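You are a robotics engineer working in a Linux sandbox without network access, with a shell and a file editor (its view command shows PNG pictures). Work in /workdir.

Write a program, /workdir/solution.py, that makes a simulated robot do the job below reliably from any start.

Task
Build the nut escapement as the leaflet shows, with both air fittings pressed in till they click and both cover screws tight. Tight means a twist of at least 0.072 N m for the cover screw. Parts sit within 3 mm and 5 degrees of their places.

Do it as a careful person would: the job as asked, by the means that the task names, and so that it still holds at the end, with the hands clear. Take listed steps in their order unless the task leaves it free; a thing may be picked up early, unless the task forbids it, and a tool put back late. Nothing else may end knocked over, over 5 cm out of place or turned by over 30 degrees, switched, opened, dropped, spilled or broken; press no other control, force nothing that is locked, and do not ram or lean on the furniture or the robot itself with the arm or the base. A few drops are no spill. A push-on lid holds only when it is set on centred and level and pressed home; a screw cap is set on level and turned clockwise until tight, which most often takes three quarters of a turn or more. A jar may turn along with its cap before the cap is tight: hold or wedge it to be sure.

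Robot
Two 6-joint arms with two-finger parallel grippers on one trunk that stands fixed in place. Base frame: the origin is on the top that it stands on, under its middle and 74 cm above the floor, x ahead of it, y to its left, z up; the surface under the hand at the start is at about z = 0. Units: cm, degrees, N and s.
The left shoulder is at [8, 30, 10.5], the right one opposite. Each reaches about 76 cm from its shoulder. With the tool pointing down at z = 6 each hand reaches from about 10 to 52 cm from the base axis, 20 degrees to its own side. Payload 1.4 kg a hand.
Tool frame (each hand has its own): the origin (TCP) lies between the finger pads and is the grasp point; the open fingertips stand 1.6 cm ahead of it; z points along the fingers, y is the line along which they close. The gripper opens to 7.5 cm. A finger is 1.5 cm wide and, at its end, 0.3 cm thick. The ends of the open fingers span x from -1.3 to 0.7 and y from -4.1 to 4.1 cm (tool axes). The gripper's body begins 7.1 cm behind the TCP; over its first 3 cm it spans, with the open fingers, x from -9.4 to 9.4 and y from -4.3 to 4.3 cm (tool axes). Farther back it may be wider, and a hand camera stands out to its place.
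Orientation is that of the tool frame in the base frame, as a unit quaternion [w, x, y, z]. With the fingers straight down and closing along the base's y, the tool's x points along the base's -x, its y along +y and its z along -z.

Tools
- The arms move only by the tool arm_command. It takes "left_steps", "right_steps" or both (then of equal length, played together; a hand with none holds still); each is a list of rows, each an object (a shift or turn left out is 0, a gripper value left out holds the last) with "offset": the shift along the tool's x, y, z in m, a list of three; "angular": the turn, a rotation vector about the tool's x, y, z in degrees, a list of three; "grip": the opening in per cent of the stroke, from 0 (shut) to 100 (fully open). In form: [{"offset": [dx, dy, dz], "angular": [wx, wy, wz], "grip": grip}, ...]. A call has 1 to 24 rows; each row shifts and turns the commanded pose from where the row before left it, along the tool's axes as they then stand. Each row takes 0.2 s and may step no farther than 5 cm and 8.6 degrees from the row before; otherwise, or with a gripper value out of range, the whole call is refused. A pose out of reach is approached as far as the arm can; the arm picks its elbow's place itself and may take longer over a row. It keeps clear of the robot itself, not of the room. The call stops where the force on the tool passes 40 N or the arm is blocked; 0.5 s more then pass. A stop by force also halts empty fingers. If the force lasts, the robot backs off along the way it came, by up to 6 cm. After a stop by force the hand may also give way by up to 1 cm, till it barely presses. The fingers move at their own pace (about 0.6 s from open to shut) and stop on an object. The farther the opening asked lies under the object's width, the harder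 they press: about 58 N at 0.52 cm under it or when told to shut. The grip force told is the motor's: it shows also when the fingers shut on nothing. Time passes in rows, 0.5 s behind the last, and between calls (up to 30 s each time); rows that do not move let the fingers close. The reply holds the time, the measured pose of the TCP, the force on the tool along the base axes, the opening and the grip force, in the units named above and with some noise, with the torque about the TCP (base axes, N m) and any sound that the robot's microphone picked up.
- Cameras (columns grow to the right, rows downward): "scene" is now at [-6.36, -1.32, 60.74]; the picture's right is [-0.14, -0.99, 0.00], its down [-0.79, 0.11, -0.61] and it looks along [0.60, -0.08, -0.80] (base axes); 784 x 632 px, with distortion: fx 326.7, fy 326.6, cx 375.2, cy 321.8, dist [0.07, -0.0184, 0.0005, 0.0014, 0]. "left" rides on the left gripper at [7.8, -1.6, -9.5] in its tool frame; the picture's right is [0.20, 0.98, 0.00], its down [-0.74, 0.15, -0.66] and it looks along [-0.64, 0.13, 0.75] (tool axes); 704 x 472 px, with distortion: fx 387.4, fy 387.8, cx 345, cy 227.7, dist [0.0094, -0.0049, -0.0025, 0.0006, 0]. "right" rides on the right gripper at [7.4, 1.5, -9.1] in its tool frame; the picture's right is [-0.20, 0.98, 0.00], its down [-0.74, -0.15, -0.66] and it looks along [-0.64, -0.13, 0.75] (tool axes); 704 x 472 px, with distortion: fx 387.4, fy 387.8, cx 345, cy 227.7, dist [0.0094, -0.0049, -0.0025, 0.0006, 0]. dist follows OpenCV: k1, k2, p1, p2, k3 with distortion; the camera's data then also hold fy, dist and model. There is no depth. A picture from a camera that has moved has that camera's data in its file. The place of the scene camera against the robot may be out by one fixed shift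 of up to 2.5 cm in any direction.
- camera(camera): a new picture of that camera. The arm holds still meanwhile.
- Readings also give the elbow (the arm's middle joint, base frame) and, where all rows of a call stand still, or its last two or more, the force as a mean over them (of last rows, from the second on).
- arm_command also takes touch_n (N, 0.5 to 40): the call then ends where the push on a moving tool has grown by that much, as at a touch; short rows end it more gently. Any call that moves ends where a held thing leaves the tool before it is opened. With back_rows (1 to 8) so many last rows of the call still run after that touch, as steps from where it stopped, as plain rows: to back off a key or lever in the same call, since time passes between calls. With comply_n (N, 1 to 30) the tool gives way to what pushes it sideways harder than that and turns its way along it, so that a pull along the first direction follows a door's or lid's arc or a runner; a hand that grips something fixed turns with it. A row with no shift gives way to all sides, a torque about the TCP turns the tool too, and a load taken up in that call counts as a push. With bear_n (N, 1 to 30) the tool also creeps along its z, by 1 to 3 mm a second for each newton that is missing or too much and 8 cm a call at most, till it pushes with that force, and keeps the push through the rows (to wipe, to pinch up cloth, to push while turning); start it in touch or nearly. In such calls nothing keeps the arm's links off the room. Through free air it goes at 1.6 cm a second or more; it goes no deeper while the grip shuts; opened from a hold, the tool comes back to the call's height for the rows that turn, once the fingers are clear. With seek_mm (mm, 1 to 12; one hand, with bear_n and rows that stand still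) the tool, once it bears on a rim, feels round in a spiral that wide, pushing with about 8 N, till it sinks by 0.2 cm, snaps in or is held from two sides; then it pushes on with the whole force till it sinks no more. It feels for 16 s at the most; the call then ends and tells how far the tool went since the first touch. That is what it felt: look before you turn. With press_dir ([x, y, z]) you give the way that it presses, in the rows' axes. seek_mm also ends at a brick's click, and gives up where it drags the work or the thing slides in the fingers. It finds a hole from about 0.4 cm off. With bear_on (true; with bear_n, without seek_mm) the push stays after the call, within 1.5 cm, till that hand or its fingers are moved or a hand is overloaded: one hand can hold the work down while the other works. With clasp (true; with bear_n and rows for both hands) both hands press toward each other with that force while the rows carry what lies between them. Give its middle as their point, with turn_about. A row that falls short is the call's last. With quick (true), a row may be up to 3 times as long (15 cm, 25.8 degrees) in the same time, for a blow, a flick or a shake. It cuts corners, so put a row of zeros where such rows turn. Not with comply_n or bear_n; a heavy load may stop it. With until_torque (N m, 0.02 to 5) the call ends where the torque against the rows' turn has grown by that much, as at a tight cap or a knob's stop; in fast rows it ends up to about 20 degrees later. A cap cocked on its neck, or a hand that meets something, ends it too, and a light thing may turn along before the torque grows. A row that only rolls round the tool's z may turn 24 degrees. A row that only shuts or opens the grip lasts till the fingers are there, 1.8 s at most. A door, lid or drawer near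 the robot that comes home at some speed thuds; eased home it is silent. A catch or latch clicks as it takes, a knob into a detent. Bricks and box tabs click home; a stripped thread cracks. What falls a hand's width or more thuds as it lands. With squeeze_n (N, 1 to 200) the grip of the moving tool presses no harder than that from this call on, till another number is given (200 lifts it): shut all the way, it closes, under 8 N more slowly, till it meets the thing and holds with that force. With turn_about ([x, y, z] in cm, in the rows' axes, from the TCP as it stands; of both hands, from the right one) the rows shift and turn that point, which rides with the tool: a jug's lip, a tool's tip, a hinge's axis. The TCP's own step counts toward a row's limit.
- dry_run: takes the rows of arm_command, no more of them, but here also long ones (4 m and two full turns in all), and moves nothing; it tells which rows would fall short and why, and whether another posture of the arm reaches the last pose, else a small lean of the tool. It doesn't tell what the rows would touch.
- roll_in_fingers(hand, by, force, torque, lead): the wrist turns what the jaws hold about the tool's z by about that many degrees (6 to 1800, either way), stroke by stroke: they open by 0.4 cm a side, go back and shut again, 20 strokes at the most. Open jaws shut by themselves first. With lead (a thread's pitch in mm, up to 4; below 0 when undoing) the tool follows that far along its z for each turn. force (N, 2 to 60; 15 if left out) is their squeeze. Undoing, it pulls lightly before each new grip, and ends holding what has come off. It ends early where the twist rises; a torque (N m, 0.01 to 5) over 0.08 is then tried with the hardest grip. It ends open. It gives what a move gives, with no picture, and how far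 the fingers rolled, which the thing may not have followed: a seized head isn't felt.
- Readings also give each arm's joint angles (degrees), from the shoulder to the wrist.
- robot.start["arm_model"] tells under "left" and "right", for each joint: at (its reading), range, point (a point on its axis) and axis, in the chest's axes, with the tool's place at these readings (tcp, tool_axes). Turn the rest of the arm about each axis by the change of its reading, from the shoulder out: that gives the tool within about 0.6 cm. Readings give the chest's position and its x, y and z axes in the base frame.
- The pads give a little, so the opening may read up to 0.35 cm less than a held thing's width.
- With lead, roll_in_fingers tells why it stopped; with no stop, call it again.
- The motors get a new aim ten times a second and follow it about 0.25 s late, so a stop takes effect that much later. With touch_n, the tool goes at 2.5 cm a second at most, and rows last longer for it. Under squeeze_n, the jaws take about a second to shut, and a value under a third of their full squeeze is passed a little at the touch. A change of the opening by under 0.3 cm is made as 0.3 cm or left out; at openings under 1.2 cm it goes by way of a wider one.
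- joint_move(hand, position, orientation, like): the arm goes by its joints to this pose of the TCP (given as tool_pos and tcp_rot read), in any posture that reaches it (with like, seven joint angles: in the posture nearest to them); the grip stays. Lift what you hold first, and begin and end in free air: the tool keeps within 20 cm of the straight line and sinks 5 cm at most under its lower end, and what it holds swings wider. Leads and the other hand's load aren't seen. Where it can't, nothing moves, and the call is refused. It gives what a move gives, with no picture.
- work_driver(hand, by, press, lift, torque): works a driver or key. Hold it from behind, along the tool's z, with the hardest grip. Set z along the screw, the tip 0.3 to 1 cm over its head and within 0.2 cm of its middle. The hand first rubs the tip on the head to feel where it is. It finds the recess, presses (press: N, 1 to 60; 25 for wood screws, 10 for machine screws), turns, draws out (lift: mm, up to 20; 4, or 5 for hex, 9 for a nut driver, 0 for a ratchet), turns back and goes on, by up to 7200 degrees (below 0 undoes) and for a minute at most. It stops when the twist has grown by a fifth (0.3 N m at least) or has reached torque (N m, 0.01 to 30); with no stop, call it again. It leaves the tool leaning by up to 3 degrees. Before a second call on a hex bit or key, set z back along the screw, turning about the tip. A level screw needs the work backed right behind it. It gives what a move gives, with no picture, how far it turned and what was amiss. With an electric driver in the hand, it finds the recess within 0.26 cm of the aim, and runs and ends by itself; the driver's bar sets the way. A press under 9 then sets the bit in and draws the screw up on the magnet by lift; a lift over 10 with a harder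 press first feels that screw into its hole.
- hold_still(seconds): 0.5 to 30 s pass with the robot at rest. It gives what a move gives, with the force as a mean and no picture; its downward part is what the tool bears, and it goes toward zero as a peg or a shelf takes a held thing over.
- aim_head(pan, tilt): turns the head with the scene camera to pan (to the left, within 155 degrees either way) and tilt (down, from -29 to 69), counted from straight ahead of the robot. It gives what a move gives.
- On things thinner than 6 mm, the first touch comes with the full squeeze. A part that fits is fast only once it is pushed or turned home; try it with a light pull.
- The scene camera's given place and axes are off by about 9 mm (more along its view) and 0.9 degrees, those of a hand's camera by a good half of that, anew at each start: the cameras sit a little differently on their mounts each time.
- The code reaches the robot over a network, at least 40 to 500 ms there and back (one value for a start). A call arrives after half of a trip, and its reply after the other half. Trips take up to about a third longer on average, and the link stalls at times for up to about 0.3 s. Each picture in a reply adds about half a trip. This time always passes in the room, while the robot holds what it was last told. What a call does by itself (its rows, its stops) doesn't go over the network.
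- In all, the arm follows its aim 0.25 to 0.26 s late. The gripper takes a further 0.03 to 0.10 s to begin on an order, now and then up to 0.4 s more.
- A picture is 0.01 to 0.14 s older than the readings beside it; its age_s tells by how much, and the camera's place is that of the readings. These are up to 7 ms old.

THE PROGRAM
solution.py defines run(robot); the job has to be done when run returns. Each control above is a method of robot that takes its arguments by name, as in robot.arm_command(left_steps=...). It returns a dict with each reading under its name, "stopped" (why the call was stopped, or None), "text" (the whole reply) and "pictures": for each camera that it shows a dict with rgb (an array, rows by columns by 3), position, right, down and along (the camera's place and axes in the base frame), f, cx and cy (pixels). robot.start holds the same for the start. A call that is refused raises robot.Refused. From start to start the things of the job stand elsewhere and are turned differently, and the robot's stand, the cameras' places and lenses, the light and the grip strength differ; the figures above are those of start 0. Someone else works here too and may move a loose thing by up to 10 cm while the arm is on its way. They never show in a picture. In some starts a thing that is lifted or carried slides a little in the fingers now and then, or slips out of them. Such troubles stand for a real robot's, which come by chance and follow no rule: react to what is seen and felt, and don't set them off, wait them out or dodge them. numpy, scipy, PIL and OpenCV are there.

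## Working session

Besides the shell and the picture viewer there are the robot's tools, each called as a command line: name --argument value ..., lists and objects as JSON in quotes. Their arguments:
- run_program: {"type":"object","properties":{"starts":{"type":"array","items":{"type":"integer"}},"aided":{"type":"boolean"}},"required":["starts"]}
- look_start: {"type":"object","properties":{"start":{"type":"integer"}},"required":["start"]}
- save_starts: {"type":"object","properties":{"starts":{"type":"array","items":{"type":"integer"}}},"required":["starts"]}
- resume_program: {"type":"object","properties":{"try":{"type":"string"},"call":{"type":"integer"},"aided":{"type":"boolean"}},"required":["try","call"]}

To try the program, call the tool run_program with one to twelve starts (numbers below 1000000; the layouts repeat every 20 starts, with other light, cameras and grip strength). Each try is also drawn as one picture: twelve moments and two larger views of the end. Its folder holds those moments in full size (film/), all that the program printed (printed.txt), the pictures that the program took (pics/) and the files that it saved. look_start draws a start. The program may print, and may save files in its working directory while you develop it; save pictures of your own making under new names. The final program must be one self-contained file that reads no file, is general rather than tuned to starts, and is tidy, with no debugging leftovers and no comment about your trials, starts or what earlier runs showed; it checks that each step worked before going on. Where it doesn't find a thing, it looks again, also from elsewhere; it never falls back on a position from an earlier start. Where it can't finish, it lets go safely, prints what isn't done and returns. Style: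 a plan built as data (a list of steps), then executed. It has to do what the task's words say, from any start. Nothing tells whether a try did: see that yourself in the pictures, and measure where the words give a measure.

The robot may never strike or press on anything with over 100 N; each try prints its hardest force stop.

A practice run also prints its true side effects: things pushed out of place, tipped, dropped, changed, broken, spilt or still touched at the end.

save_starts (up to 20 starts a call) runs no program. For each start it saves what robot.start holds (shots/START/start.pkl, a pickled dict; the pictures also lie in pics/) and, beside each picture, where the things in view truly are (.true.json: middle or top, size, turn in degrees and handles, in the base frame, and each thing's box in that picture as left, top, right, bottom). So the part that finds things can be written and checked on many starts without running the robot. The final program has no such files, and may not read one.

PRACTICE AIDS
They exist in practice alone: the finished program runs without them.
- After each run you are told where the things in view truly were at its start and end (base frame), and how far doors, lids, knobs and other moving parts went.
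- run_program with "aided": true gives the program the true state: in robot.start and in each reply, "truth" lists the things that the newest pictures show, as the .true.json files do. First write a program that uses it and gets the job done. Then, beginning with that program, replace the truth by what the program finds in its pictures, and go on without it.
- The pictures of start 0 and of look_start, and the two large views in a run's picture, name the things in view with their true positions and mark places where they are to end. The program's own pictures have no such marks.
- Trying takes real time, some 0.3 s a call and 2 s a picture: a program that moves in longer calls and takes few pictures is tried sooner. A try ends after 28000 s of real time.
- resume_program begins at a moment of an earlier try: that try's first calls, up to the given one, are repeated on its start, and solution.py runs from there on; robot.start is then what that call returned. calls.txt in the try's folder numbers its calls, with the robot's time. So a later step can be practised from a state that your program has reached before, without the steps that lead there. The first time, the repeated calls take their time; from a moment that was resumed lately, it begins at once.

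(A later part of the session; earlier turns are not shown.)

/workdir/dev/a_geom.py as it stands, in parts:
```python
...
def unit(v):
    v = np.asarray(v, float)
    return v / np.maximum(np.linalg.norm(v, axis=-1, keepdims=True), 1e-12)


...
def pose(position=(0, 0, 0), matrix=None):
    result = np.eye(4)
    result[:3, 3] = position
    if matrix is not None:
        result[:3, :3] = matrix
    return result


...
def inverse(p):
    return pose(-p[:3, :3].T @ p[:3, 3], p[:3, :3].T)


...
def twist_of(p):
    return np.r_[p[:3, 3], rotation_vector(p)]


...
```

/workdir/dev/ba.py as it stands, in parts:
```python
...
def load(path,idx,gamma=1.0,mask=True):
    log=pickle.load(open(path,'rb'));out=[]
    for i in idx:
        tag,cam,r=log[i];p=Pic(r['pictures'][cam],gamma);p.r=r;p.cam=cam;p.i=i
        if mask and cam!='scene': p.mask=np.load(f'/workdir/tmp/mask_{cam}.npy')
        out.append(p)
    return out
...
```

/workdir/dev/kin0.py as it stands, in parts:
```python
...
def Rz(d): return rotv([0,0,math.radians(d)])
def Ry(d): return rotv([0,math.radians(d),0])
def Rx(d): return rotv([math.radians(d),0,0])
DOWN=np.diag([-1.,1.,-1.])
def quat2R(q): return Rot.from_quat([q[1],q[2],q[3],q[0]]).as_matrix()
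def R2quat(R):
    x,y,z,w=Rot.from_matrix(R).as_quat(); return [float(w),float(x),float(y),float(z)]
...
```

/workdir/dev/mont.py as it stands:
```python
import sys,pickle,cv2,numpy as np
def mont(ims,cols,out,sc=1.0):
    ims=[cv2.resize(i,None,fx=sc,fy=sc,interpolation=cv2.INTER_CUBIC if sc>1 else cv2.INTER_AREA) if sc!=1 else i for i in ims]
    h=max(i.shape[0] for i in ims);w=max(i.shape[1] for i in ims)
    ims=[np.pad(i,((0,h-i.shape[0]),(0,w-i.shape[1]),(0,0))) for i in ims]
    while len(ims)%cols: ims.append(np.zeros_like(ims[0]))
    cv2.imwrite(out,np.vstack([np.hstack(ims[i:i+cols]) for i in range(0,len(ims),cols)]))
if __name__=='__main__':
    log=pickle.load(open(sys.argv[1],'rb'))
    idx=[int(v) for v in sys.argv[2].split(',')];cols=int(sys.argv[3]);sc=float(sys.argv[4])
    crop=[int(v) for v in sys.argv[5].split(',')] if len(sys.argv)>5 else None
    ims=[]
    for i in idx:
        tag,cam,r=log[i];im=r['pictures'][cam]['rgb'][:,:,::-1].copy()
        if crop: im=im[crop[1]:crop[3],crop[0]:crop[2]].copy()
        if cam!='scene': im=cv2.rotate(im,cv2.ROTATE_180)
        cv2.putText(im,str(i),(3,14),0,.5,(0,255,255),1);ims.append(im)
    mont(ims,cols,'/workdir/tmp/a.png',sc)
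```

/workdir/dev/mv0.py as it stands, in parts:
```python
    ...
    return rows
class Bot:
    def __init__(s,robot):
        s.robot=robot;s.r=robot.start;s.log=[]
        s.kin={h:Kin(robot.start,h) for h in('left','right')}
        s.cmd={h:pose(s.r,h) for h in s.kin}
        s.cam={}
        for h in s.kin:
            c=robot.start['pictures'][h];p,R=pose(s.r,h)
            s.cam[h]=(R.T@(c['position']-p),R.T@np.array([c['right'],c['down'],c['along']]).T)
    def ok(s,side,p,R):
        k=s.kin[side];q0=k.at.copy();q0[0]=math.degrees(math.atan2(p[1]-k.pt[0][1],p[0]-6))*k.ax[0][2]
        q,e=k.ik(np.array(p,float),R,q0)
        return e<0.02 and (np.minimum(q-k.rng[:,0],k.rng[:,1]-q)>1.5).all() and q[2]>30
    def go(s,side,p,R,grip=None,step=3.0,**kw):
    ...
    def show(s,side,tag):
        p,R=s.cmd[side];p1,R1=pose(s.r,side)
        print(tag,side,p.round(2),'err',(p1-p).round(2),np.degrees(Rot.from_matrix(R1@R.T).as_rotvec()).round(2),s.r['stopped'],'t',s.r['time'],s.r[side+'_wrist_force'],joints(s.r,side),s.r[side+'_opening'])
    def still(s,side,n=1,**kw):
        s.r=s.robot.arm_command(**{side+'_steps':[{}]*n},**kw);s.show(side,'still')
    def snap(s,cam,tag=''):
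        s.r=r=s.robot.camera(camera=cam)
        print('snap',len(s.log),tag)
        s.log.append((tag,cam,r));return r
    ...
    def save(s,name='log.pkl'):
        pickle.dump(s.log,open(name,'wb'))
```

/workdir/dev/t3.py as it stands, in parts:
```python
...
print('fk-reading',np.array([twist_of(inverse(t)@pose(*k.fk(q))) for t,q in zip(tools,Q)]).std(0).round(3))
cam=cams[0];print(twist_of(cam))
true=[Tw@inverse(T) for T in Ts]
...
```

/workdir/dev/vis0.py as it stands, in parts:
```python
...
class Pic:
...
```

```bash
cd /workdir/dev && python3 -c "
import pickle
log=pickle.load(open('../runs/004_start0/log.pkl','rb'))
r=log[10][2]; print(r.keys()); print(r['text']); print({k:v for k,v in r['pictures']['right'].items() if k!='rgb'})
"
cat > parse4.py <<'EOF'
import re,numpy as np
def joints_of(path):
    out={};last=None
    for l in open(path):
        if l.startswith('still'): last=l
        if l.startswith('snap'):
            b=re.findall(r'\[([^\]]*)\]',last);out[int(l.split()[1])]=np.array(b[-1].split(),float)
    return out
EOF
sed -i "s/^Q=.*/import parse4;JJ=parse4.joints_of('..\/runs\/004_start0\/printed.txt');Q=np.array([JJ[p.i] for p in pics])/; s/^tools=.*/tools=[pose(*k.fk(q)) for q in Q]/; s/^cam=cams\[0\];/cam=inverse(pose(st['right_tool_pos'],kin0.quat2R(st['right_tcp_rot'])))@Pic(st['pictures']['right']).pose;print([twist_of(inverse(cam)@c).round(2) for c in cams[:4]]);/" t3.py; python3 t3.py
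```

```text
dict_keys(['stopped', 'text', 'taken', 'pictures'])
taken
{'position': array([22.76, -4.65, 20.09]), 'right': array([ 0.277 ,  0.9609, -0.0077]), 'down': array([ 0.7254, -0.2039,  0.6575]), 'along': array([ 0.6301, -0.1877, -0.7535]), 'f': 387.4, 'cx': 345.0, 'cy': 227.7, 'fy': 387.8, 'dist': array([ 0.0094, -0.0049, -0.0025,  0.0006,  0.    ]), 'model': 'radial', 'age_s': 0.031}
cam spread [0.033 0.028 0.025 0.056 0.055 0.048]
fk-reading [0. 0. 0. 0. 0. 0.]
[array([-0.03,  0.01,  0.06,  0.11, -0.03,  0.01]), array([ 0.  , -0.02,  0.07,  0.12,  0.04, -0.05]), array([-0.01,  0.02,  0.04,  0.1 , -0.  ,  0.03]), array([-0.07,  0.01,  0.03,  0.11,  0.12,  0.06])]
[  7.40745617   1.55757723  -9.10191992 -29.46621647 -36.28235952
  96.83026102]
[40.3 18.6 85.4 75.4 90.6  1.4] [-2.81  1.33 -3.47  7.45 -0.55 -4.21] 0.0 [-0.24 -2.33  1.23]
[ 40.9  -6.7 118.2  47.2  91.    1.8] [-3.61  0.01 -0.35  5.87 -1.65 -5.37] 0.0 [-0.75 -2.74 -0.19]
[ 41.3  17.1  87.9  74.7  89.2 -42.3] [-4.26  2.19 -4.52  7.6  -0.35 -5.62] 0.0 [ 0.71 -2.69  1.05]
[ 41.9  16.5  89.8  74.5  89.4 -87.1] [-4.71  4.46 -7.06  7.98 -0.12 -6.26] 0.0 [ 1.65 -2.24  0.58]
[ 57.2  20.8  88.8  77.  109.9 -71.7] [-4.31  2.95 -5.96  7.36  0.43 -5.73] 0.0 [ 1.89 -1.98  1.19]
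[ 42.2  19.2  86.3  75.7  90.4 -43.5] [-3.93  2.42 -4.74  7.72 -0.14 -5.78] 0.0 [ 0.75 -2.57  1.05]
[38.9 20.7 83.4 76.2 90.3 43.3] [-1.01  1.96 -4.35  7.61 -0.95 -2.88] 0.0 [-0.84 -1.26  1.19]
[37.5 19.5 86.2 75.4 90.3 87. ] [-0.13  3.84 -6.58  7.96 -1.01 -2.02] 0.0 [-0.65 -0.24  0.82]
[22.2 23.3 84.9 78.3 69.8 71.9] [-0.46  3.51 -8.1   8.89 -1.04 -2.07] 0.0 [-0.05 -0.09  1.86]
[38.3 21.4 83.7 76.  89.4 44.6] [-1.42  1.98 -4.38  7.68 -1.12 -2.73] 0.0 [-0.72 -1.35  1.22]
[35.6 18.4 94.  67.  90.2  0.3] [-2.49  0.92 -3.07  7.19 -0.61 -4.14] 0.0 [-0.47 -2.09  1.26]
[ 35.9  -2.3 118.8  42.5  90.6   0.7] [-3.07  0.08 -0.56  5.82 -1.74 -5.07] 0.0 [-0.97 -2.4  -0.11]
[ 40.9  15.7  97.4  66.4  89.5 -38.8] [-4.41  1.63 -3.68  7.22 -0.47 -5.75] 0.0 [ 0.62 -2.74  1.01]
[ 44.3  11.4 104.1  65.6  89.4 -80.2] [-5.48  3.46 -5.46  7.34 -0.12 -6.91] 0.0 [ 1.67 -2.47  0.65]
[ 56.3  16.6 103.4  67.8 109.5 -68.2] [-4.85  2.16 -4.8   6.87  0.44 -6.28] 0.0 [ 1.83 -2.13  1.24]
[ 41.6  17.   96.9  67.3  90.5 -40.1] [-4.12  1.73 -3.9   7.48 -0.16 -5.93] 0.0 [ 0.64 -2.66  1.12]
[30.2 17.6 96.4 67.  90.4 38.3] [-0.91  1.6  -3.9   7.41 -1.03 -2.7 ] 0.0 [-0.99 -0.96  1.27]
[ 26.9  10.7 104.9  65.4  90.4  80.1] [ 0.26  3.06 -5.55  7.33 -1.23 -1.64] 0.0 [-0.73  0.15  1.07]
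[ 14.6  16.3 103.7  67.9  70.4  67.7] [-0.19  2.78 -6.92  8.48 -1.38 -1.89] 0.0 [-0.03  0.19  2.02]
[29.5 17.4 97.2 67.4 89.5 39.9] [-1.27  1.61 -4.07  7.55 -1.27 -2.65] 0.0 [-0.89 -1.01  1.39]
[46.9 29.1 78.9 71.6 89.7  0.2] [-3.01  0.8  -2.73  7.28 -0.61 -4.46] 0.0 [ 0.13 -2.71  1.16]
[ 47.1   7.8 108.3  43.1  90.2   0.3] [-3.31 -0.09 -0.03  6.01 -1.43 -5.3 ] 0.0 [-0.39 -3.13 -0.27]
[ 51.8  25.9  83.5  70.1  89.3 -39.3] [-4.43  1.57 -3.55  7.49 -0.33 -5.82] 0.0 [ 1.26 -3.03  0.92]
[ 54.7  21.2  91.7  68.2  89.5 -81.4] [-5.33  3.39 -5.45  7.71 -0.08 -6.65] 0.0 [ 2.18 -2.57  0.45]
[ 65.7  25.8  90.2  70.9 109.8 -70.9] [-4.76  2.1  -4.7   6.98  0.24 -6.2 ] 0.0 [ 2.3  -2.13  1.05]
[ 52.3  26.9  82.7  71.6  90.3 -40.7] [-4.04  1.8  -3.88  7.72 -0.04 -5.95] 0.0 [ 1.21 -2.86  0.98]
[-3.89  1.25 -0.4   4.23 -0.83 -3.2  -0.31 -0.27 -1.81  0.34  0.06 -0.01
 -0.13  0.02 -2.28  0.    0.    0.  ]
[0.097 0.134 0.1   0.233 0.234 0.208]
[-3.86  1.55 -3.59  4.52 -0.82 -3.24 -0.3  -0.33 -1.72  0.3   0.07 -0.01
 -0.12  0.02 -2.21 -0.21  2.98  0.22]
[0.092 0.128 0.098 0.24  0.231 0.203]
```

```bash
cd /workdir/dev && python3 - <<'EOF'
s=open('mv0.py').read()
s=s.replace("""        s.r=r=s.robot.camera(camera=cam)
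""","""        r=dict(s.r);r.update(s.robot.camera(camera=cam));r['cmd']=dict(s.cmd)
""")
s=s.replace("    def still(s","""    def jm(s,side,p,R):
        try: s.r=s.robot.joint_move(hand=side,position=[float(v) for v in p],orientation=R2quat(R))
        except s.robot.Refused as e:
            print('refused',e);return None
        s.cmd[side]=(np.array(p,float),R);s.show(side,'jm');return s.r
    def still(s""")
s=s.replace("class Bot:","np.set_printoptions(suppress=True,linewidth=200)\nclass Bot:")
open('mv0.py','w').write(s)
EOF
cat > p3.py <<'EOF'
def run(robot):
    b=Bot(robot);rng=np.random.default_rng(1)
    yb={-90:0}
    tr=robot.start['truth']
    base=[t for t in tr if t['name']=='escapement base']
    print([(t['name'],t['centre']) for t in tr])
    B=np.array(base[0]['centre']) if base else np.array([32.8,2.2,2])
    for side,sg in(('right',-1),('left',1)):
        b.go(side,[30,sg*30,12],Ry(-10)@DOWN)
        b.go(side,[20,sg*50,12],Rz(sg*55)@Ry(-5)@DOWN)
    b.snap('scene','scene')
    for side,sg in(('right',-1),('left',1)):
        for g in(100,66,33,0):
            b.r=robot.arm_command(**{side+'_steps':[{'grip':g}]});b.show(side,'grip');b.snap(side,'fing')
        b.r=robot.arm_command(**{side+'_steps':[{'grip':100}]})
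        b.go(side,[30,sg*30,12],Ry(-10)@DOWN)
        n=0
        while n<20:
            roll=rng.uniform(-110,110);P=B+[rng.uniform(-6,6),rng.uniform(-6,6),0]
            a=math.degrees(math.atan2(P[1]-sg*30,P[0]-6))
            R=Rz(a)@Ry(rng.uniform(-45,5))@Rx(rng.uniform(-25,25))@Rz(roll)@DOWN
            c,Rc=b.cam[side];p=P-R@(c+Rc@np.array([0,-.15,1.])*rng.uniform(16,32))
            if not(9<p[2]<20 and p[0]<43 and math.hypot(p[0]-6,p[1]-sg*30)>22 and (p+R@c)[2]>13 and b.ok(side,p,R)): continue
            if b.jm(side,p,R):
                b.still(side,2);b.snap(side,'kin');n+=1
        a=math.degrees(math.atan2(B[1]-sg*30,B[0]-6));R=Rz(a)@Ry(-8)@DOWN;p=np.array([B[0]-1,B[1]+2*sg,9])
        b.jm(side,p,R);b.still(side,3);b.snap(side,'small')
        if side=='right' or True:
            for ax in(np.eye(3)[1],np.eye(3)[0],np.eye(3)[2]):
                for d in(.4,.8,.6,.4,.2,0):
                    b.go(side,p+Rz(a)@ax*d,R);b.still(side,2);b.snap(side,'small')
        b.jm(side,[30,sg*30,12],Ry(-10)@DOWN)
    # each hand looks at the other
    b.jm('left',[30,6,14],Rz(-45)@Ry(-15)@DOWN)
    for roll in(0,45,90):
        b.jm('left',[30,6,14],Rz(-45)@Ry(-15)@Rz(roll)@DOWN)
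        if roll==0: b.jm('right',[30,-8,20],Rz(60)@Ry(-48)@DOWN)
        b.still('right',2);b.snap('right','other')
    b.save()
EOF
cat kin0.py mv0.py p3.py > ../solution.py
```

```text
(no output)
```

run_program --starts '[3,15,17]' --aided true

```text
start 3: the program ran to its end; ended at 259 s after 272 calls; force stops 0; side effects: none; picture: runs/005_start3/film.png
truly, at the start (base frame, cm): brass wear plate middle [22.8, 27.0, 1.6], turned -53.0 degrees; track rail middle [28.0, 30.9, 1.7], turned -53.0 degrees; track rail middle [31.6, 33.7, 1.7], turned -53.0 degrees; amber cover middle [53.4, 36.1, 0.9], turned 6.0 degrees; white shuttle middle [29.6, -23.6, 1.4], turned -112.0 degrees; red guide middle [44.4, -13.8, 0.9], turned 175.0 degrees; air cylinder middle [18.5, -19.9, 1.4], turned -57.0 degrees; orange sensor middle [27.4, -13.6, 2.6], turned 86.0 degrees; air fitting middle [24.6, -29.2, 0.6], turned 54.0 degrees; air fitting middle [50.4, -15.0, 0.6], turned -171.0 degrees; cover screw middle [45.7, -21.6, 2.4], turned -103.0 degrees; cover screw middle [44.7, -25.9, 2.4], turned -103.0 degrees; screw holder middle [45.2, -23.7, 1.3], turned -103.0 degrees; fitting stand middle [38.0, -21.5, 1.2], turned -90.0 degrees; cover rest middle [48.8, 28.6, 0.6], turned -77.0 degrees; plate rest middle [26.4, 29.7, 0.6], turned -53.0 degrees
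truly, at the end (base frame, cm): brass wear plate middle [22.8, 27.0, 1.6], turned -53.0 degrees; track rail middle [28.0, 30.9, 1.7], turned -53.0 degrees; track rail middle [31.6, 33.7, 1.7], turned -53.0 degrees; amber cover middle [53.4, 36.1, 0.9], turned 6.0 degrees; white shuttle middle [29.6, -23.6, 1.4], turned -112.0 degrees; red guide middle [44.4, -13.8, 0.9], turned 175.0 degrees; air cylinder middle [18.5, -19.9, 1.4], turned -57.0 degrees; orange sensor middle [27.4, -13.6, 2.6], turned 86.0 degrees; air fitting middle [24.6, -29.2, 0.6], turned 54.0 degrees; air fitting middle [50.4, -15.0, 0.6], turned -171.0 degrees; cover screw middle [45.7, -21.6, 2.4], turned -103.0 degrees; cover screw middle [44.7, -25.9, 2.4], turned -103.0 degrees; escapement base middle [32.8, 2.2, 2.2], turned -90.0 degrees; bench screwdriver middle [49.8, 6.6, 1.5], turned -85.0 degrees; fitting stand middle [38.0, -21.5, 1.2], turned -90.0 degrees; plate rest middle [26.4, 29.7, 0.6], turned -53.0 degrees
 [-0.8, 1.2, -1.5] [44.8 23.8 82.8 66.3 90.2 -1.4] 7.5
snap 82 small
go left [31.8  4.2  9.6] err [ 0.18  0.18 -0.61] [ 0.84  0.41 -0.07] None t 237.9 [1.1, 0.1, -1.3] [44.8 23.8 82.8 66.2 90.2 -1.4] 7.5
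still left [31.8  4.2  9.6] err [ 0.18  0.18 -0.6 ] [ 0.84  0.41 -0.07] None t 239.0 [0.8, -1.1, -0.7] [44.8 23.8 82.8 66.2 90.2 -1.4] 7.5
snap 83 small
go left [31.8  4.2  9.4] err [ 0.18  0.17 -0.4 ] [ 0.79  0.31 -0.07] None t 240.3 [1.9, -1.0, 0.3] [44.9 23.8 82.8 66.2 90.2 -1.3] 7.5
still left [31.8  4.2  9.4] err [ 0.18  0.17 -0.4 ] [ 0.79  0.31 -0.07] None t 241.4 [1.4, -1.4, -0.5] [44.9 23.8 82.8 66.2 90.2 -1.3] 7.5
snap 84 small
go left [31.8  4.2  9.2] err [ 0.17  0.16 -0.2 ] [ 0.79  0.31 -0.07] None t 242.7 [2.8, -1.7, 0.5] [44.9 23.8 82.8 66.2 90.2 -1.3] 7.5
still left [31.8  4.2  9.2] err [ 0.16  0.16 -0.2 ] [ 0.79  0.31 -0.07] None t 243.8 [2.4, -2.3, 1.4] [44.9 23.8 82.8 66.2 90.1 -1.3] 7.5
snap 85 small
go left [31.8  4.2  9. ] err [ 0.15  0.15 -0.04] [ 0.79  0.31 -0.07] None t 245.1 [3.0, -2.7, 2.0] [44.9 23.8 82.9 66.  90.1 -1.3] 7.5
still left [31.8  4.2  9. ] err [ 0.15  0.15 -0.05] [ 0.79  0.31 -0.07] None t 246.2 [3.8, -3.4, 1.5] [44.9 23.8 83.  66.  90.1 -1.3] 7.5
snap 86 small
jm left [30. 30. 12.] err [ 0.58 -0.08  0.11] [ 0.58 -0.55 -1.33] None t 248.0 [2.6, -0.2, 1.9] [  0.6  -5.9 110.2  65.2  90.4  -0.8] 7.5
jm left [30.  6. 14.] err [-0.2   0.3  -0.08] [-0.04  0.07 -0.44] None t 249.5 [-3.3, 2.4, -2.9] [44.8  9.7 90.1 65.2 89.8 -0.5] 7.5
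jm left [30.  6. 14.] err [-0.26  0.19 -0.01] [-0.19 -0.   -0.49] None t 250.4 [-3.6, 3.3, -2.7] [45.   9.7 90.  65.2 89.8 -0.4] 7.5
jm right [30. -8. 20.] err [ 0.02 -0.63 -0.09] [-1.17  2.   -2.99] None t 251.7 [2.1, 1.3, 2.8] [ 35.3 -18.  111.9  42.5  73.7 -14.8] 7.44
still right [30. -8. 20.] err [ 0.14 -0.13  0.07] [-0.38  0.49 -0.89] None t 252.9 [1.8, 1.5, 2.4] [ 35.5 -18.  112.2  41.   72.7 -16.4] 7.44
snap 87 other
jm left [30.  6. 14.] err [ 0.2   0.34 -0.52] [ 2.37 -0.47 -5.28] None t 254.4 [3.7, -3.6, 1.5] [39.8  9.5 91.7 65.1 89.4 34.4] 7.5
still right [30. -8. 20.] err [ 0.13 -0.14  0.04] [-0.47  0.56 -0.78] None t 255.5 [2.5, 1.6, 2.5] [ 35.5 -18.1 112.3  41.   72.7 -16.4] 7.44
snap 88 other
jm left [30.  6. 14.] err [-0.32  0.32 -0.35] [ 2.4  -0.12 -5.46] None t 257.2 [3.1, -3.7, 2.0] [ 36.9   3.1 100.   63.6  88.5  76.4] 7.5
still right [30. -8. 20.] err [ 0.12 -0.14  0.02] [-0.47  0.56 -0.78] None t 258.4 [1.6, 1.5, 1.9] [ 35.5 -18.1 112.3  41.   72.7 -16.4] 7.44
snap 89 other

start 15: the program ran to its end; ended at 219 s after 272 calls; force stops 0; side effects: none; picture: runs/005_start15/film.png
truly, at the start (base frame, cm): brass wear plate middle [21.4, 22.1, 1.6], turned -53.0 degrees; track rail middle [26.6, 26.0, 1.7], turned -53.0 degrees; track rail middle [30.3, 28.8, 1.7], turned -53.0 degrees; amber cover middle [42.0, 25.1, 2.1], turned 86.0 degrees; white shuttle middle [18.9, 5.2, 1.4], turned 178.0 degrees; red guide middle [34.6, -35.7, 0.9], turned 31.0 degrees; air cylinder middle [52.7, -8.7, 1.4], turned 180.0 degrees; orange sensor middle [57.4, -26.0, 2.6], turned 7.0 degrees; air fitting middle [27.8, -24.1, 0.6], turned 102.0 degrees; air fitting middle [29.6, -16.2, 0.6], turned -137.0 degrees; cover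 screw middle [50.0, -19.6, 2.4], turned -90.0 degrees; cover screw middle [50.1, -24.0, 2.4], turned -90.0 degrees; cover rest middle [40.4, 22.8, 0.6], turned -113.0 degrees; fitting stand middle [38.0, -21.5, 1.2], turned -90.0 degrees; screw holder middle [50.0, -21.8, 1.3], turned -90.0 degrees; plate rest middle [25.0, 24.8, 0.6], turned -53.0 degrees
truly, at the end (base frame, cm): brass wear plate middle [21.4, 22.1, 1.6], turned -53.0 degrees; track rail middle [26.6, 26.0, 1.7], turned -53.0 degrees; track rail middle [30.3, 28.8, 1.7], turned -53.0 degrees; amber cover middle [42.0, 25.1, 2.1], turned 86.0 degrees; white shuttle middle [18.9, 5.2, 1.4], turned 178.0 degrees; red guide middle [34.6, -35.7, 0.9], turned 31.0 degrees; air cylinder middle [52.7, -8.7, 1.4], turned 180.0 degrees; orange sensor middle [57.4, -26.0, 2.6], turned 7.0 degrees; air fitting middle [27.8, -24.1, 0.6], turned 102.0 degrees; air fitting middle [29.6, -16.2, 0.6], turned -137.0 degrees; cover screw middle [50.0, -19.6, 2.4], turned -90.0 degrees; cover screw middle [50.1, -24.0, 2.4], turned -90.0 degrees; escapement base middle [32.8, 2.2, 2.2], turned -90.0 degrees; bench screwdriver middle [45.1, 3.3, 1.5], turned -96.0 degrees; cover rest middle [40.4, 22.8, 0.6], turned -113.0 degrees; plate rest middle [25.0, 24.8, 0.6], turned -53.0 degrees
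.9 [-1.0, 0.5, -2.9] [44.9 23.7 83.4 66.2 90.5 -1.3] 7.5
snap 82 small
go left [31.8  4.2  9.6] err [ 0.05  0.33 -0.77] [ 1.35  0.44 -0.05] None t 201.9 [0.6, 0.3, -2.2] [44.9 23.7 83.3 66.1 90.5 -1.2] 7.5
still left [31.8  4.2  9.6] err [ 0.05  0.32 -0.76] [ 1.35  0.44 -0.05] None t 202.9 [-0.8, -0.5, -1.6] [44.9 23.7 83.3 66.1 90.5 -1.2] 7.5
snap 83 small
go left [31.8  4.2  9.4] err [ 0.06  0.31 -0.56] [ 1.2   0.38 -0.05] None t 203.9 [2.3, -1.5, -0.1] [44.9 23.7 83.3 66.1 90.5 -1.2] 7.5
still left [31.8  4.2  9.4] err [ 0.06  0.31 -0.55] [ 1.2   0.38 -0.05] None t 204.9 [1.3, -1.6, -0.9] [44.9 23.7 83.3 66.1 90.5 -1.2] 7.5
snap 84 small
go left [31.8  4.2  9.2] err [ 0.06  0.3  -0.35] [ 1.2   0.38 -0.05] None t 205.9 [2.4, -2.1, 0.4] [44.9 23.7 83.3 66.1 90.5 -1.2] 7.5
still left [31.8  4.2  9.2] err [ 0.06  0.3  -0.35] [ 1.2   0.38 -0.05] None t 206.9 [2.7, -2.7, -0.2] [44.9 23.7 83.3 66.1 90.5 -1.2] 7.5
snap 85 small
go left [31.8  4.2  9. ] err [ 0.1   0.28 -0.15] [ 1.15  0.28 -0.05] None t 207.9 [2.8, -2.5, 1.5] [44.9 23.7 83.3 65.9 90.4 -1.2] 7.5
still left [31.8  4.2  9. ] err [ 0.11  0.27 -0.16] [ 1.11  0.17 -0.05] None t 208.9 [2.4, -2.2, 1.4] [44.9 23.7 83.4 65.8 90.4 -1.2] 7.5
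snap 86 small
jm left [30. 30. 12.] err [ 0.46 -0.04  0.24] [ 0.44 -0.44 -1.11] None t 210.3 [2.6, 0.3, 0.7] [  0.4  -6.  109.9  65.7  90.3  -0.7] 7.5
jm left [30.  6. 14.] err [-0.28  0.28 -0.09] [-0.4   0.15  0.62] None t 211.7 [-3.2, 2.7, -2.7] [44.8  9.5 90.4 65.  89.8  0.5] 7.5
jm left [30.  6. 14.] err [-0.28  0.16 -0.03] [-0.53  0.06  0.35] None t 212.5 [-3.4, 3.9, -3.4] [45.   9.5 90.2 65.  89.8  0.5] 7.5
jm right [30. -8. 20.] err [-0.02 -0.7  -0.08] [-1.24  2.02 -2.83] None t 213.7 [1.8, 1.3, 3.2] [ 35.2 -18.1 111.8  42.8  73.7 -14.9] 7.5
still right [30. -8. 20.] err [ 0.06 -0.22 -0.04] [-0.74  0.7  -0.95] None t 214.7 [2.1, 2.0, 1.6] [ 35.5 -18.1 112.3  41.4  72.8 -16.4] 7.5
snap 87 other
jm left [30.  6. 14.] err [ 0.21  0.28 -0.41] [ 2.21 -0.67 -4.94] None t 216.0 [3.1, -3.0, 1.7] [39.9  9.4 91.6 65.  89.5 34.7] 7.5
still right [30. -8. 20.] err [ 0.05 -0.22 -0.06] [-0.74  0.7  -0.95] None t 217.0 [1.9, 1.4, 2.8] [ 35.5 -18.1 112.3  41.3  72.8 -16.4] 7.5
snap 88 other
jm left [30.  6. 14.] err [-0.34  0.35 -0.33] [ 2.36 -0.35 -5.18] None t 218.2 [1.9, -3.3, 1.7] [ 36.9   2.8 100.3  63.4  88.7  76.7] 7.5
still right [30. -8. 20.] err [ 0.04 -0.23 -0.07] [-0.74  0.7  -0.95] None t 219.2 [2.1, 0.8, 2.6] [ 35.5 -18.1 112.4  41.3  72.8 -16.4] 7.5
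snap 89 other

start 17: the program ran to its end; ended at 205 s after 272 calls; force stops 0; side effects: none; picture: runs/005_start17/film.png
truly, at the start (base frame, cm): brass wear plate middle [21.4, 28.8, 1.6], turned -98.0 degrees; track rail middle [27.9, 27.9, 1.7], turned -98.0 degrees; track rail middle [32.4, 27.3, 1.7], turned -98.0 degrees; amber cover middle [50.1, 35.8, 1.6], turned -124.0 degrees; white shuttle middle [7.0, -12.1, 1.4], turned -17.0 degrees; red guide middle [49.6, -29.7, 0.9], turned -108.0 degrees; air cylinder middle [29.7, -29.0, 1.4], turned -137.0 degrees; orange sensor middle [31.3, -14.0, 2.6], turned -15.0 degrees; air fitting middle [28.9, -35.8, 0.6], turned 160.0 degrees; air fitting middle [16.8, -15.7, 0.6], turned -105.0 degrees; cover screw middle [46.5, -18.5, 2.4], turned -78.0 degrees; cover screw middle [47.4, -22.8, 2.4], turned -78.0 degrees; cover rest middle [45.6, 28.9, 0.6], turned -97.0 degrees; fitting stand middle [38.0, -21.5, 1.2], turned -90.0 degrees; screw holder middle [47.0, -20.7, 1.3], turned -78.0 degrees; plate rest middle [25.9, 28.2, 0.6], turned -98.0 degrees
truly, at the end (base frame, cm): brass wear plate middle [21.4, 28.8, 1.6], turned -98.0 degrees; track rail middle [27.9, 27.9, 1.7], turned -98.0 degrees; track rail middle [32.4, 27.3, 1.7], turned -98.0 degrees; amber cover middle [50.1, 35.8, 1.6], turned -124.0 degrees; white shuttle middle [7.0, -12.1, 1.4], turned -17.0 degrees; red guide middle [49.6, -29.7, 0.9], turned -108.0 degrees; air cylinder middle [29.7, -29.0, 1.4], turned -137.0 degrees; orange sensor middle [31.3, -14.0, 2.6], turned -15.0 degrees; air fitting middle [28.9, -35.8, 0.6], turned 160.0 degrees; air fitting middle [16.8, -15.7, 0.6], turned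 -105.0 degrees; cover screw middle [46.5, -18.5, 2.4], turned -78.0 degrees; cover screw middle [47.4, -22.8, 2.4], turned -78.0 degrees; escapement base middle [32.8, 2.2, 2.2], turned -90.0 degrees; bench screwdriver middle [48.6, 8.5, 1.5], turned -87.0 degrees; fitting stand middle [38.0, -21.5, 1.2], turned -90.0 degrees; plate rest middle [25.9, 28.2, 0.6], turned -98.0 degrees
 t 187.5 [-0.6, 0.3, -1.3] [44.8 23.6 83.  66.1 90.4 -1.5] 7.5
snap 82 small
go left [31.8  4.2  9.6] err [ 0.16  0.25 -0.58] [ 0.91  0.26 -0.17] None t 188.4 [-0.6, 0.3, -1.5] [44.8 23.6 83.  66.1 90.4 -1.5] 7.5
still left [31.8  4.2  9.6] err [ 0.17  0.24 -0.58] [ 0.91  0.26 -0.17] None t 189.3 [-0.1, 0.5, -2.2] [44.9 23.6 83.  66.1 90.4 -1.5] 7.5
snap 83 small
go left [31.8  4.2  9.4] err [ 0.16  0.23 -0.37] [ 0.91  0.26 -0.17] None t 190.2 [1.7, -0.8, -1.0] [44.9 23.6 83.  66.1 90.4 -1.4] 7.5
still left [31.8  4.2  9.4] err [ 0.16  0.22 -0.37] [ 0.91  0.26 -0.17] None t 191.2 [1.1, -0.3, 0.0] [44.9 23.6 83.  66.1 90.4 -1.4] 7.5
snap 84 small
go left [31.8  4.2  9.2] err [ 0.16  0.22 -0.18] [ 0.86  0.15 -0.16] None t 192.0 [2.7, -0.3, 0.3] [44.9 23.6 83.  66.1 90.4 -1.4] 7.5
still left [31.8  4.2  9.2] err [ 0.16  0.22 -0.18] [ 0.86  0.15 -0.16] None t 193.0 [1.0, -0.8, 0.9] [44.9 23.6 83.  66.1 90.3 -1.4] 7.5
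snap 85 small
go left [31.8  4.2  9. ] err [0.17 0.2  0.01] [ 0.86  0.15 -0.16] None t 193.9 [2.8, -1.9, 0.8] [44.9 23.6 83.  66.  90.3 -1.4] 7.5
still left [31.8  4.2  9. ] err [0.18 0.19 0.01] [ 0.86  0.15 -0.16] None t 194.8 [1.9, -2.6, 1.1] [44.9 23.6 83.1 66.  90.3 -1.4] 7.5
snap 86 small
jm left [30. 30. 12.] err [0.52 0.   0.1 ] [ 0.42 -0.21 -0.88] None t 196.2 [2.1, -0.3, 1.2] [  0.3  -5.7 110.   65.5  90.3  -0.7] 7.5
jm left [30.  6. 14.] err [-0.22  0.28 -0.03] [-0.11 -0.02 -0.22] None t 197.5 [-3.2, 2.5, -2.1] [44.9  9.6 90.2 65.1 89.8 -0.4] 7.5
jm left [30.  6. 14.] err [-0.28  0.21 -0.03] [-0.24 -0.11 -0.48] None t 198.3 [-2.8, 4.5, -1.9] [45.   9.6 90.1 65.1 89.8 -0.3] 7.5
jm right [30. -8. 20.] err [-0.09 -0.66 -0.3 ] [-1.4   2.22 -2.74] None t 199.4 [2.5, 0.9, 3.6] [ 35.3 -18.  112.1  42.7  73.7 -14.9] 7.47
still right [30. -8. 20.] err [ 0.07 -0.2  -0.07] [-0.78  0.67 -0.86] None t 200.4 [0.8, 0.4, 1.7] [ 35.6 -18.  112.3  41.3  72.9 -16.4] 7.47
snap 87 other
jm left [30.  6. 14.] err [ 0.17  0.38 -0.54] [ 2.47 -0.46 -5.16] None t 201.5 [3.8, -3.3, 1.2] [39.9  9.5 91.7 65.1 89.5 34.5] 7.5
still right [30. -8. 20.] err [ 0.06 -0.2  -0.08] [-0.78  0.67 -0.86] None t 202.5 [2.1, 1.2, 2.3] [ 35.7 -18.  112.3  41.3  72.9 -16.4] 7.47
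snap 88 other
jm left [30.  6. 14.] err [-0.31  0.36 -0.36] [ 2.59 -0.28 -5.43] None t 203.6 [1.7, -2.7, 2.7] [ 37.    3.  100.2  63.5  88.8  76.5] 7.5
still right [30. -8. 20.] err [ 0.06 -0.21 -0.1 ] [-0.78  0.67 -0.86] None t 204.6 [1.8, 0.4, 2.5] [ 35.7 -18.  112.3  41.3  72.9 -16.4] 7.47
snap 89 other
```

```bash
ls /workdir/runs
```

```text
002_start1
003_start0
004_start0
005_start15
005_start17
005_start3
```

```bash
cd /workdir && python3 dev/mont.py runs/005_start3/log.pkl 0,2,3,4,87,88,89,47,46 3 0.9
```

```text
(no output)
```

View /workdir/tmp/a.png

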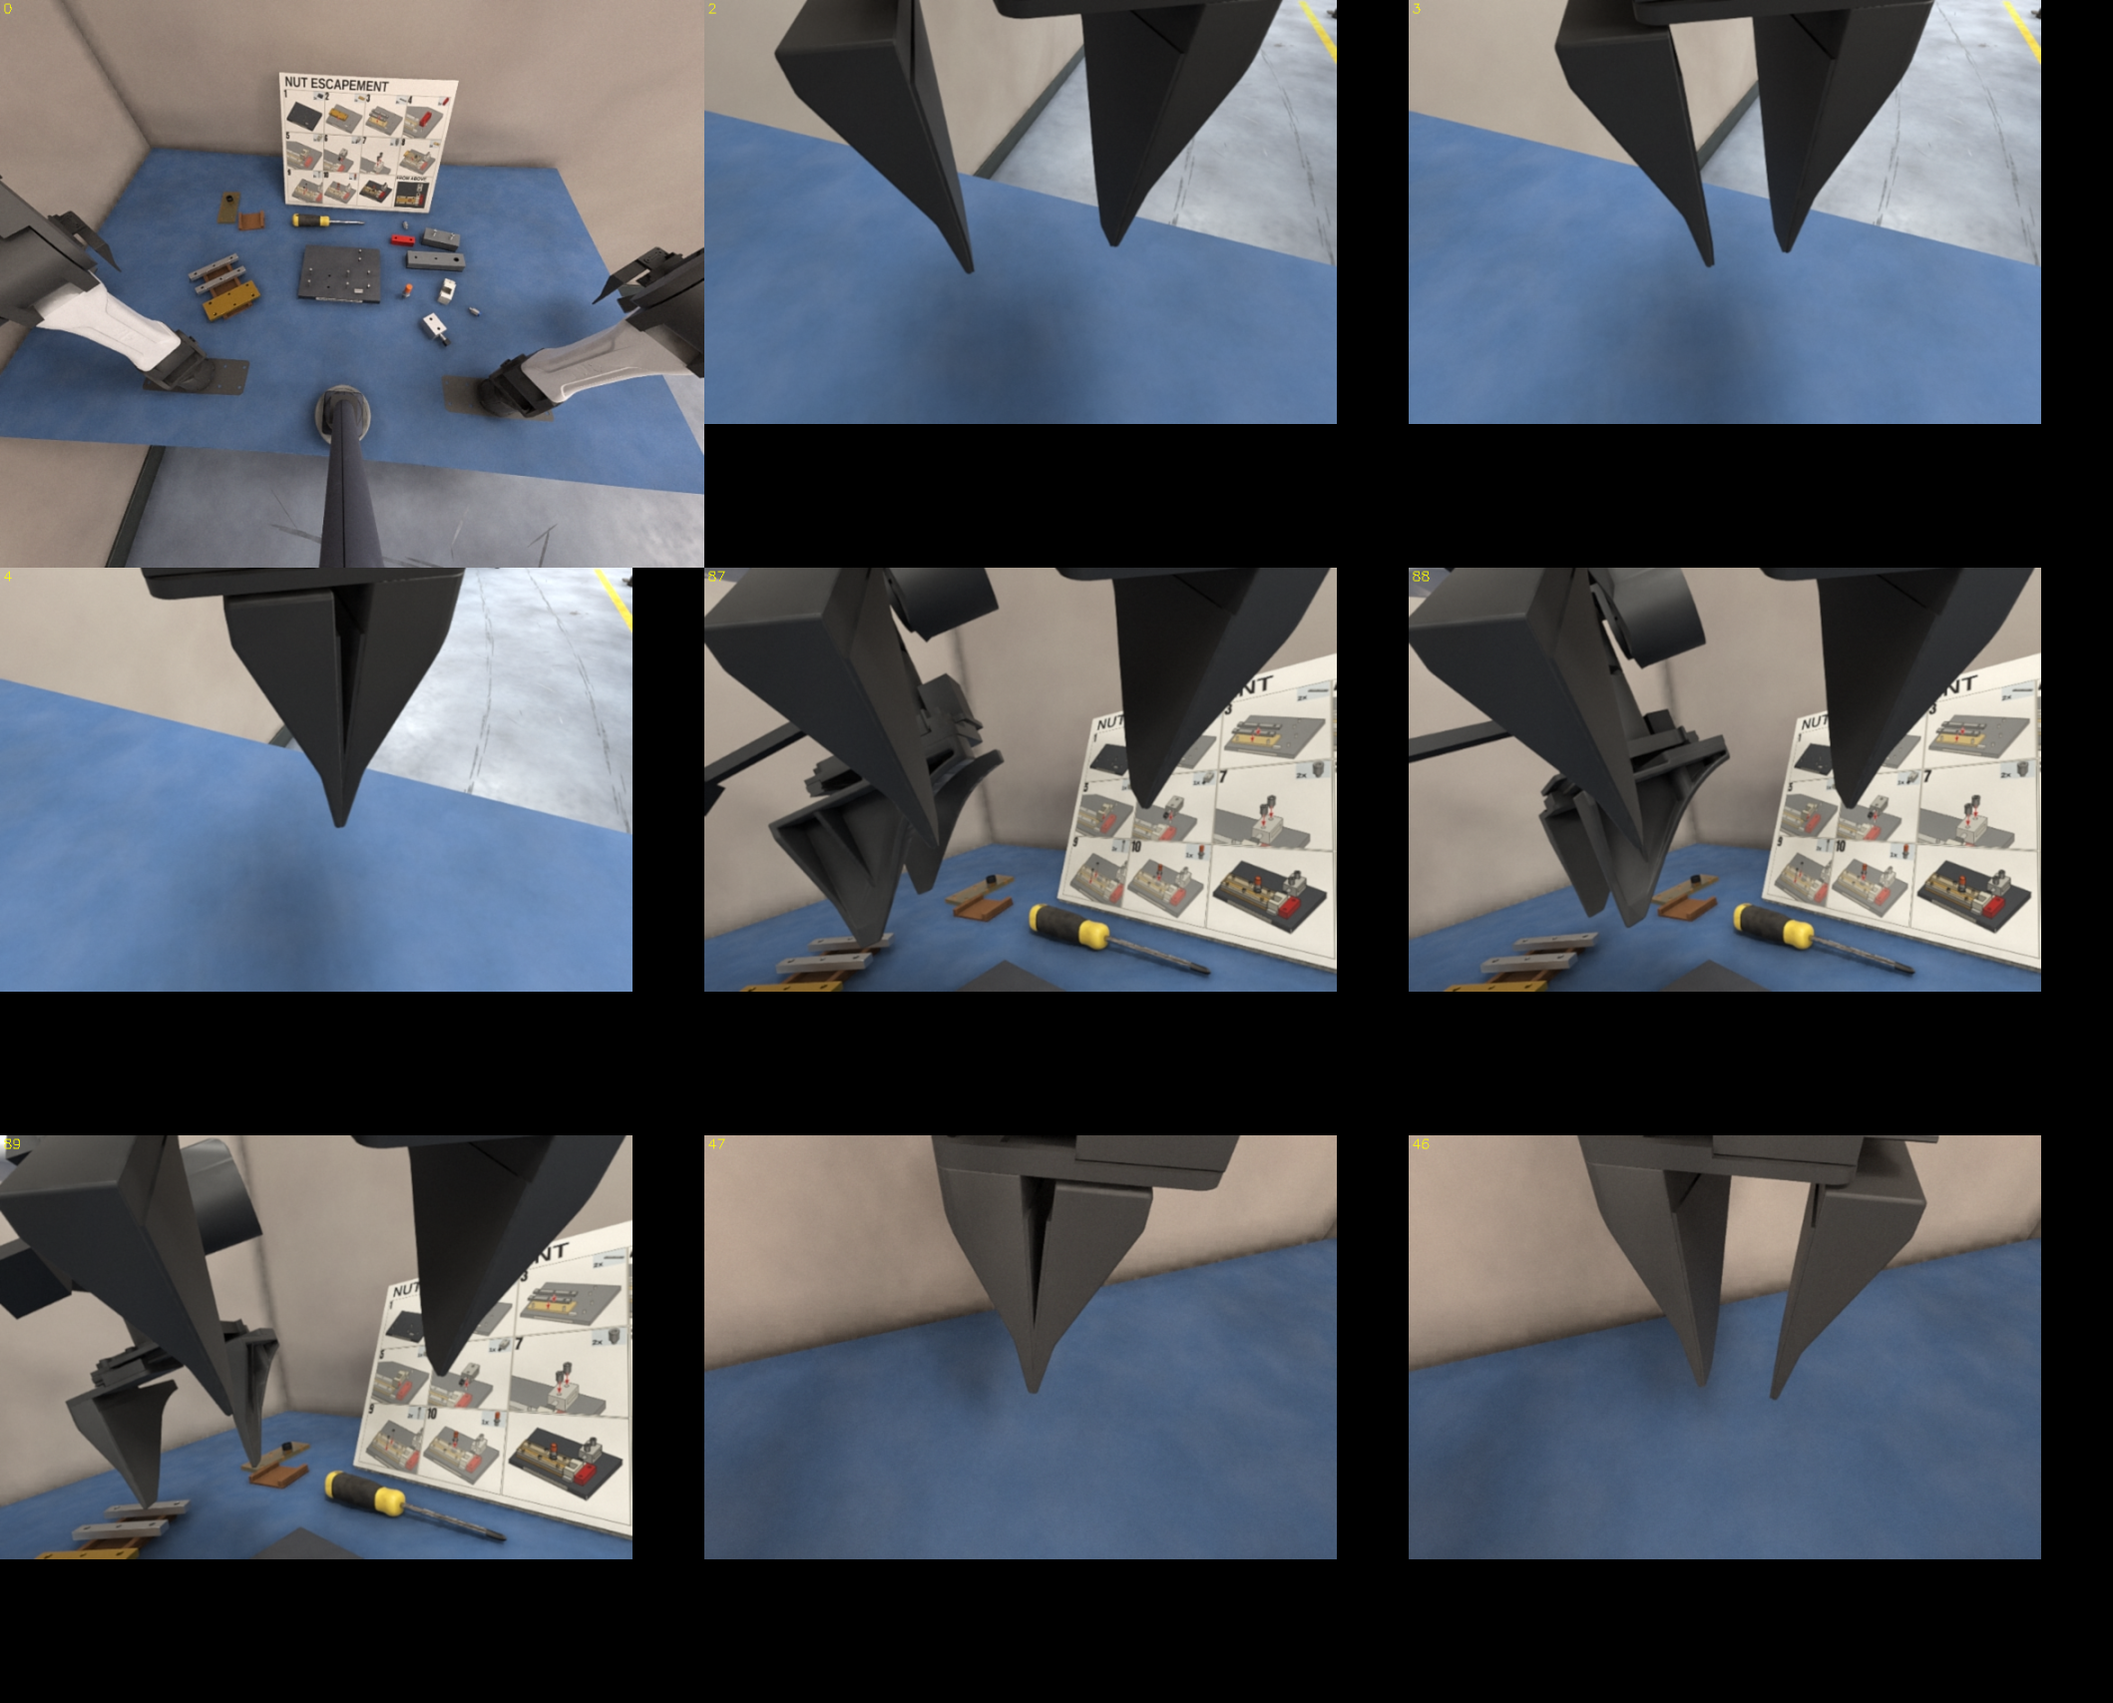

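```bash
cd /workdir/dev && cat > t4.py <<'EOF'
from ba import *
import kin0
def toolpose(r,s): return pose(r[s+'_tool_pos'],kin0.quat2R(r[s+'_tcp_rot']))
st=pickle.load(open('../shots/0/start.pkl','rb'))
for cam,pts in(('left',dict(A_tipn=(458,326),A_tipf=(463,372),A_pad=(262,725),A_far=(358,880),A_root=(200,803),A_tipo=(446,328),A_kink=(355,435),A_out=(0,697),B_tipn=(908,407),B_tipf=(884,455),B_pad=(1075,808),B_far=(853,880),B_tipo=(920,408),B_kink=(995,520),B_knee=(1215,778),B_o=(1290,920),B_root=(1130,905))),):
    p=Pic(st['pictures'][cam]);c=inverse(toolpose(st,cam))@p.pose;print(c.round(3))
    rays={k:c[:3,:3]@p.rays(np.array(v)/2-.25)[0] for k,v in pts.items()};o=c[:3,3]
    for f,sg in(('A',-1),('B',1)):
        P={}
        for k in('tipn','tipf','pad','far'):
            r=rays[f+'_'+k];P[k]=o+r*(sg*3.75-o[1])/r[1];print(f,k,P[k].round(2))
        n=unit(np.cross(P['pad']-P['tipn'],Y))
        for k,r in rays.items():
            if k[0]==f and k[2:] not in P: print(k,(o+r*((P['tipn']-o)@n)/(r@n)).round(2))
for s in range(20):
    st=pickle.load(open(f'../shots/{s}/start.pkl','rb'))
    print(s,*[twist_of(inverse(toolpose(st,c))@Pic(st['pictures'][c]).pose).round(1) for c in('left','right')],st['pictures']['left']['f'],st['pictures']['left']['rgb'].shape,st['pictures']['scene']['f'],st['pictures']['scene']['position'])
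EOF
python3 t4.py
```

```text
[[ 2.010e-01 -7.390e-01 -6.430e-01  7.764e+00]
 [ 9.800e-01  1.530e-01  1.310e-01 -1.605e+00]
 [ 2.000e-03 -6.560e-01  7.550e-01 -9.538e+00]
 [ 0.000e+00  0.000e+00  0.000e+00  1.000e+00]]
A tipn [ 1.16 -3.75  0.3 ]
A tipf [ 0.05 -3.75  0.68]
A pad [ 1.7  -3.75 -6.39]
A far [-4.05 -3.75 -5.43]
A_root [ 1.75 -3.9  -7.03]
A_tipo [ 1.17 -3.89  0.18]
A_kink [ 1.4  -4.27 -2.63]
A_out [ 1.7  -5.6  -6.38]
B tipn [0.45 3.75 1.24]
B tipf [-0.69  3.75  1.26]
B pad [ 0.89  3.75 -5.96]
B far [-5.06  3.75 -4.49]
B_tipo [0.45 3.98 1.27]
B_kink [ 0.62  4.42 -1.53]
B_knee [ 0.86  5.64 -5.44]
B_o [ 0.95  5.55 -6.88]
B_root [ 0.95  3.9  -6.87]
0 [  7.8  -1.6  -9.5 -34.2 -28.   74.8] [  7.4   1.6  -9.1 -29.5 -36.3  96.8] 387.4 (472, 704, 3) 326.7 [-6.36 -1.32 60.74]
1 [  7.8  -1.6  -9.5 -34.2 -28.   74.8] [  7.8   1.6  -9.5 -29.4 -36.2  96.9] 387.4 (472, 704, 3) 387.0 [-6.94 -0.94 60.1 ]
2 [  7.8  -1.6  -9.6 -34.2 -27.9  74.8] [  7.8   1.5  -9.5 -29.5 -36.2  96.8] 387.4 (472, 704, 3) 331.5 [-7.43 -0.9  59.64]
3 [  7.8  -1.6  -9.5 -34.4 -27.9  74.7] [  7.8   1.6  -9.6 -29.5 -36.2  96.8] 387.4 (472, 704, 3) 309.5 [-7.37  0.7  59.67]
4 [  7.8  -1.6  -9.5 -34.3 -27.9  74.7] [  7.8   1.6  -9.5 -29.5 -36.2  97. ] 387.4 (472, 704, 3) 294.5 [-7.35  1.19 59.74]
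5 [  7.8  -1.6  -9.5 -34.4 -27.9  74.7] [  7.8   1.6  -9.5 -29.6 -36.2  96.8] 387.4 (472, 704, 3) 363.3 [-7.34 -1.4  59.78]
6 [  7.8  -1.6  -9.5 -34.4 -28.   74.7] [  7.8   1.5  -9.5 -29.6 -36.2  96.8] 387.4 (472, 704, 3) 307.3 [-8.07 -0.8  59.1 ]
7 [  7.8  -1.6  -9.5 -34.4 -28.   74.8] [  7.8   1.6  -9.5 -29.5 -36.2  96.8] 387.4 (472, 704, 3) 362.7 [-8.08 -1.59 59.19]
8 [  7.8  -1.6  -9.5 -34.3 -28.   74.8] [  7.8   1.6  -9.5 -29.4 -36.2  96.9] 387.4 (472, 704, 3) 360.7 [-7.08 -0.59 59.94]
9 [  7.8  -1.6  -9.5 -34.3 -28.1  74.8] [  7.8   1.6  -9.5 -29.4 -36.3  96.9] 387.4 (472, 704, 3) 343.6 [-8.56  2.15 58.93]
10 [  7.8  -1.6  -9.5 -34.3 -28.1  74.7] [  7.8   1.6  -9.5 -29.4 -36.3  96.8] 387.4 (472, 704, 3) 298.0 [-8.3   0.9  58.94]
11 [  7.8  -1.6  -9.5 -34.3 -28.   74.9] [  7.8   1.6  -9.5 -29.5 -36.2  96.9] 387.4 (472, 704, 3) 362.0 [-8.43  2.13 59.01]
12 [  7.7  -1.6  -9.5 -34.4 -27.9  74.7] [  7.7   1.6  -9.5 -29.5 -36.1  96.8] 387.4 (472, 704, 3) 317.5 [-8.64 -2.4  58.93]
13 [  7.8  -1.6  -9.5 -34.4 -27.9  74.8] [  7.8   1.6  -9.5 -29.5 -36.2  96.9] 387.4 (472, 704, 3) 371.4 [-8.56  5.11 60.02]
14 [  7.8  -1.6  -9.5 -34.4 -27.9  74.8] [  7.8   1.6  -9.5 -29.6 -36.1  96.8] 387.4 (472, 704, 3) 342.6 [-7.17  3.4  60.45]
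15 [  7.8  -1.6  -9.5 -34.3 -27.9  74.7] [  7.8   1.6  -9.5 -29.5 -36.2  96.9] 387.4 (472, 704, 3) 359.2 [-7.45  0.21 59.58]
16 [  7.8  -1.6  -9.5 -34.4 -27.9  74.7] [  7.8   1.6  -9.5 -29.5 -36.1  96.9] 387.4 (472, 704, 3) 335.8 [-7.56 -0.37 59.49]
17 [  7.7  -1.6  -9.5 -34.4 -28.1  74.7] [  7.7   1.6  -9.5 -29.6 -36.2  96.9] 387.4 (472, 704, 3) 348.9 [-7.57 -0.12 59.47]
18 [  7.8  -1.6  -9.5 -34.3 -27.9  74.7] [  7.8   1.6  -9.5 -29.5 -36.3  96.8] 387.4 (472, 704, 3) 322.3 [-6.95  4.87 61.42]
19 [  7.7  -1.6  -9.5 -34.3 -27.9  74.7] [  7.7   1.6  -9.5 -29.5 -36.1  96.7] 387.4 (472, 704, 3) 384.4 [-7.47 -0.85 59.6 ]
```

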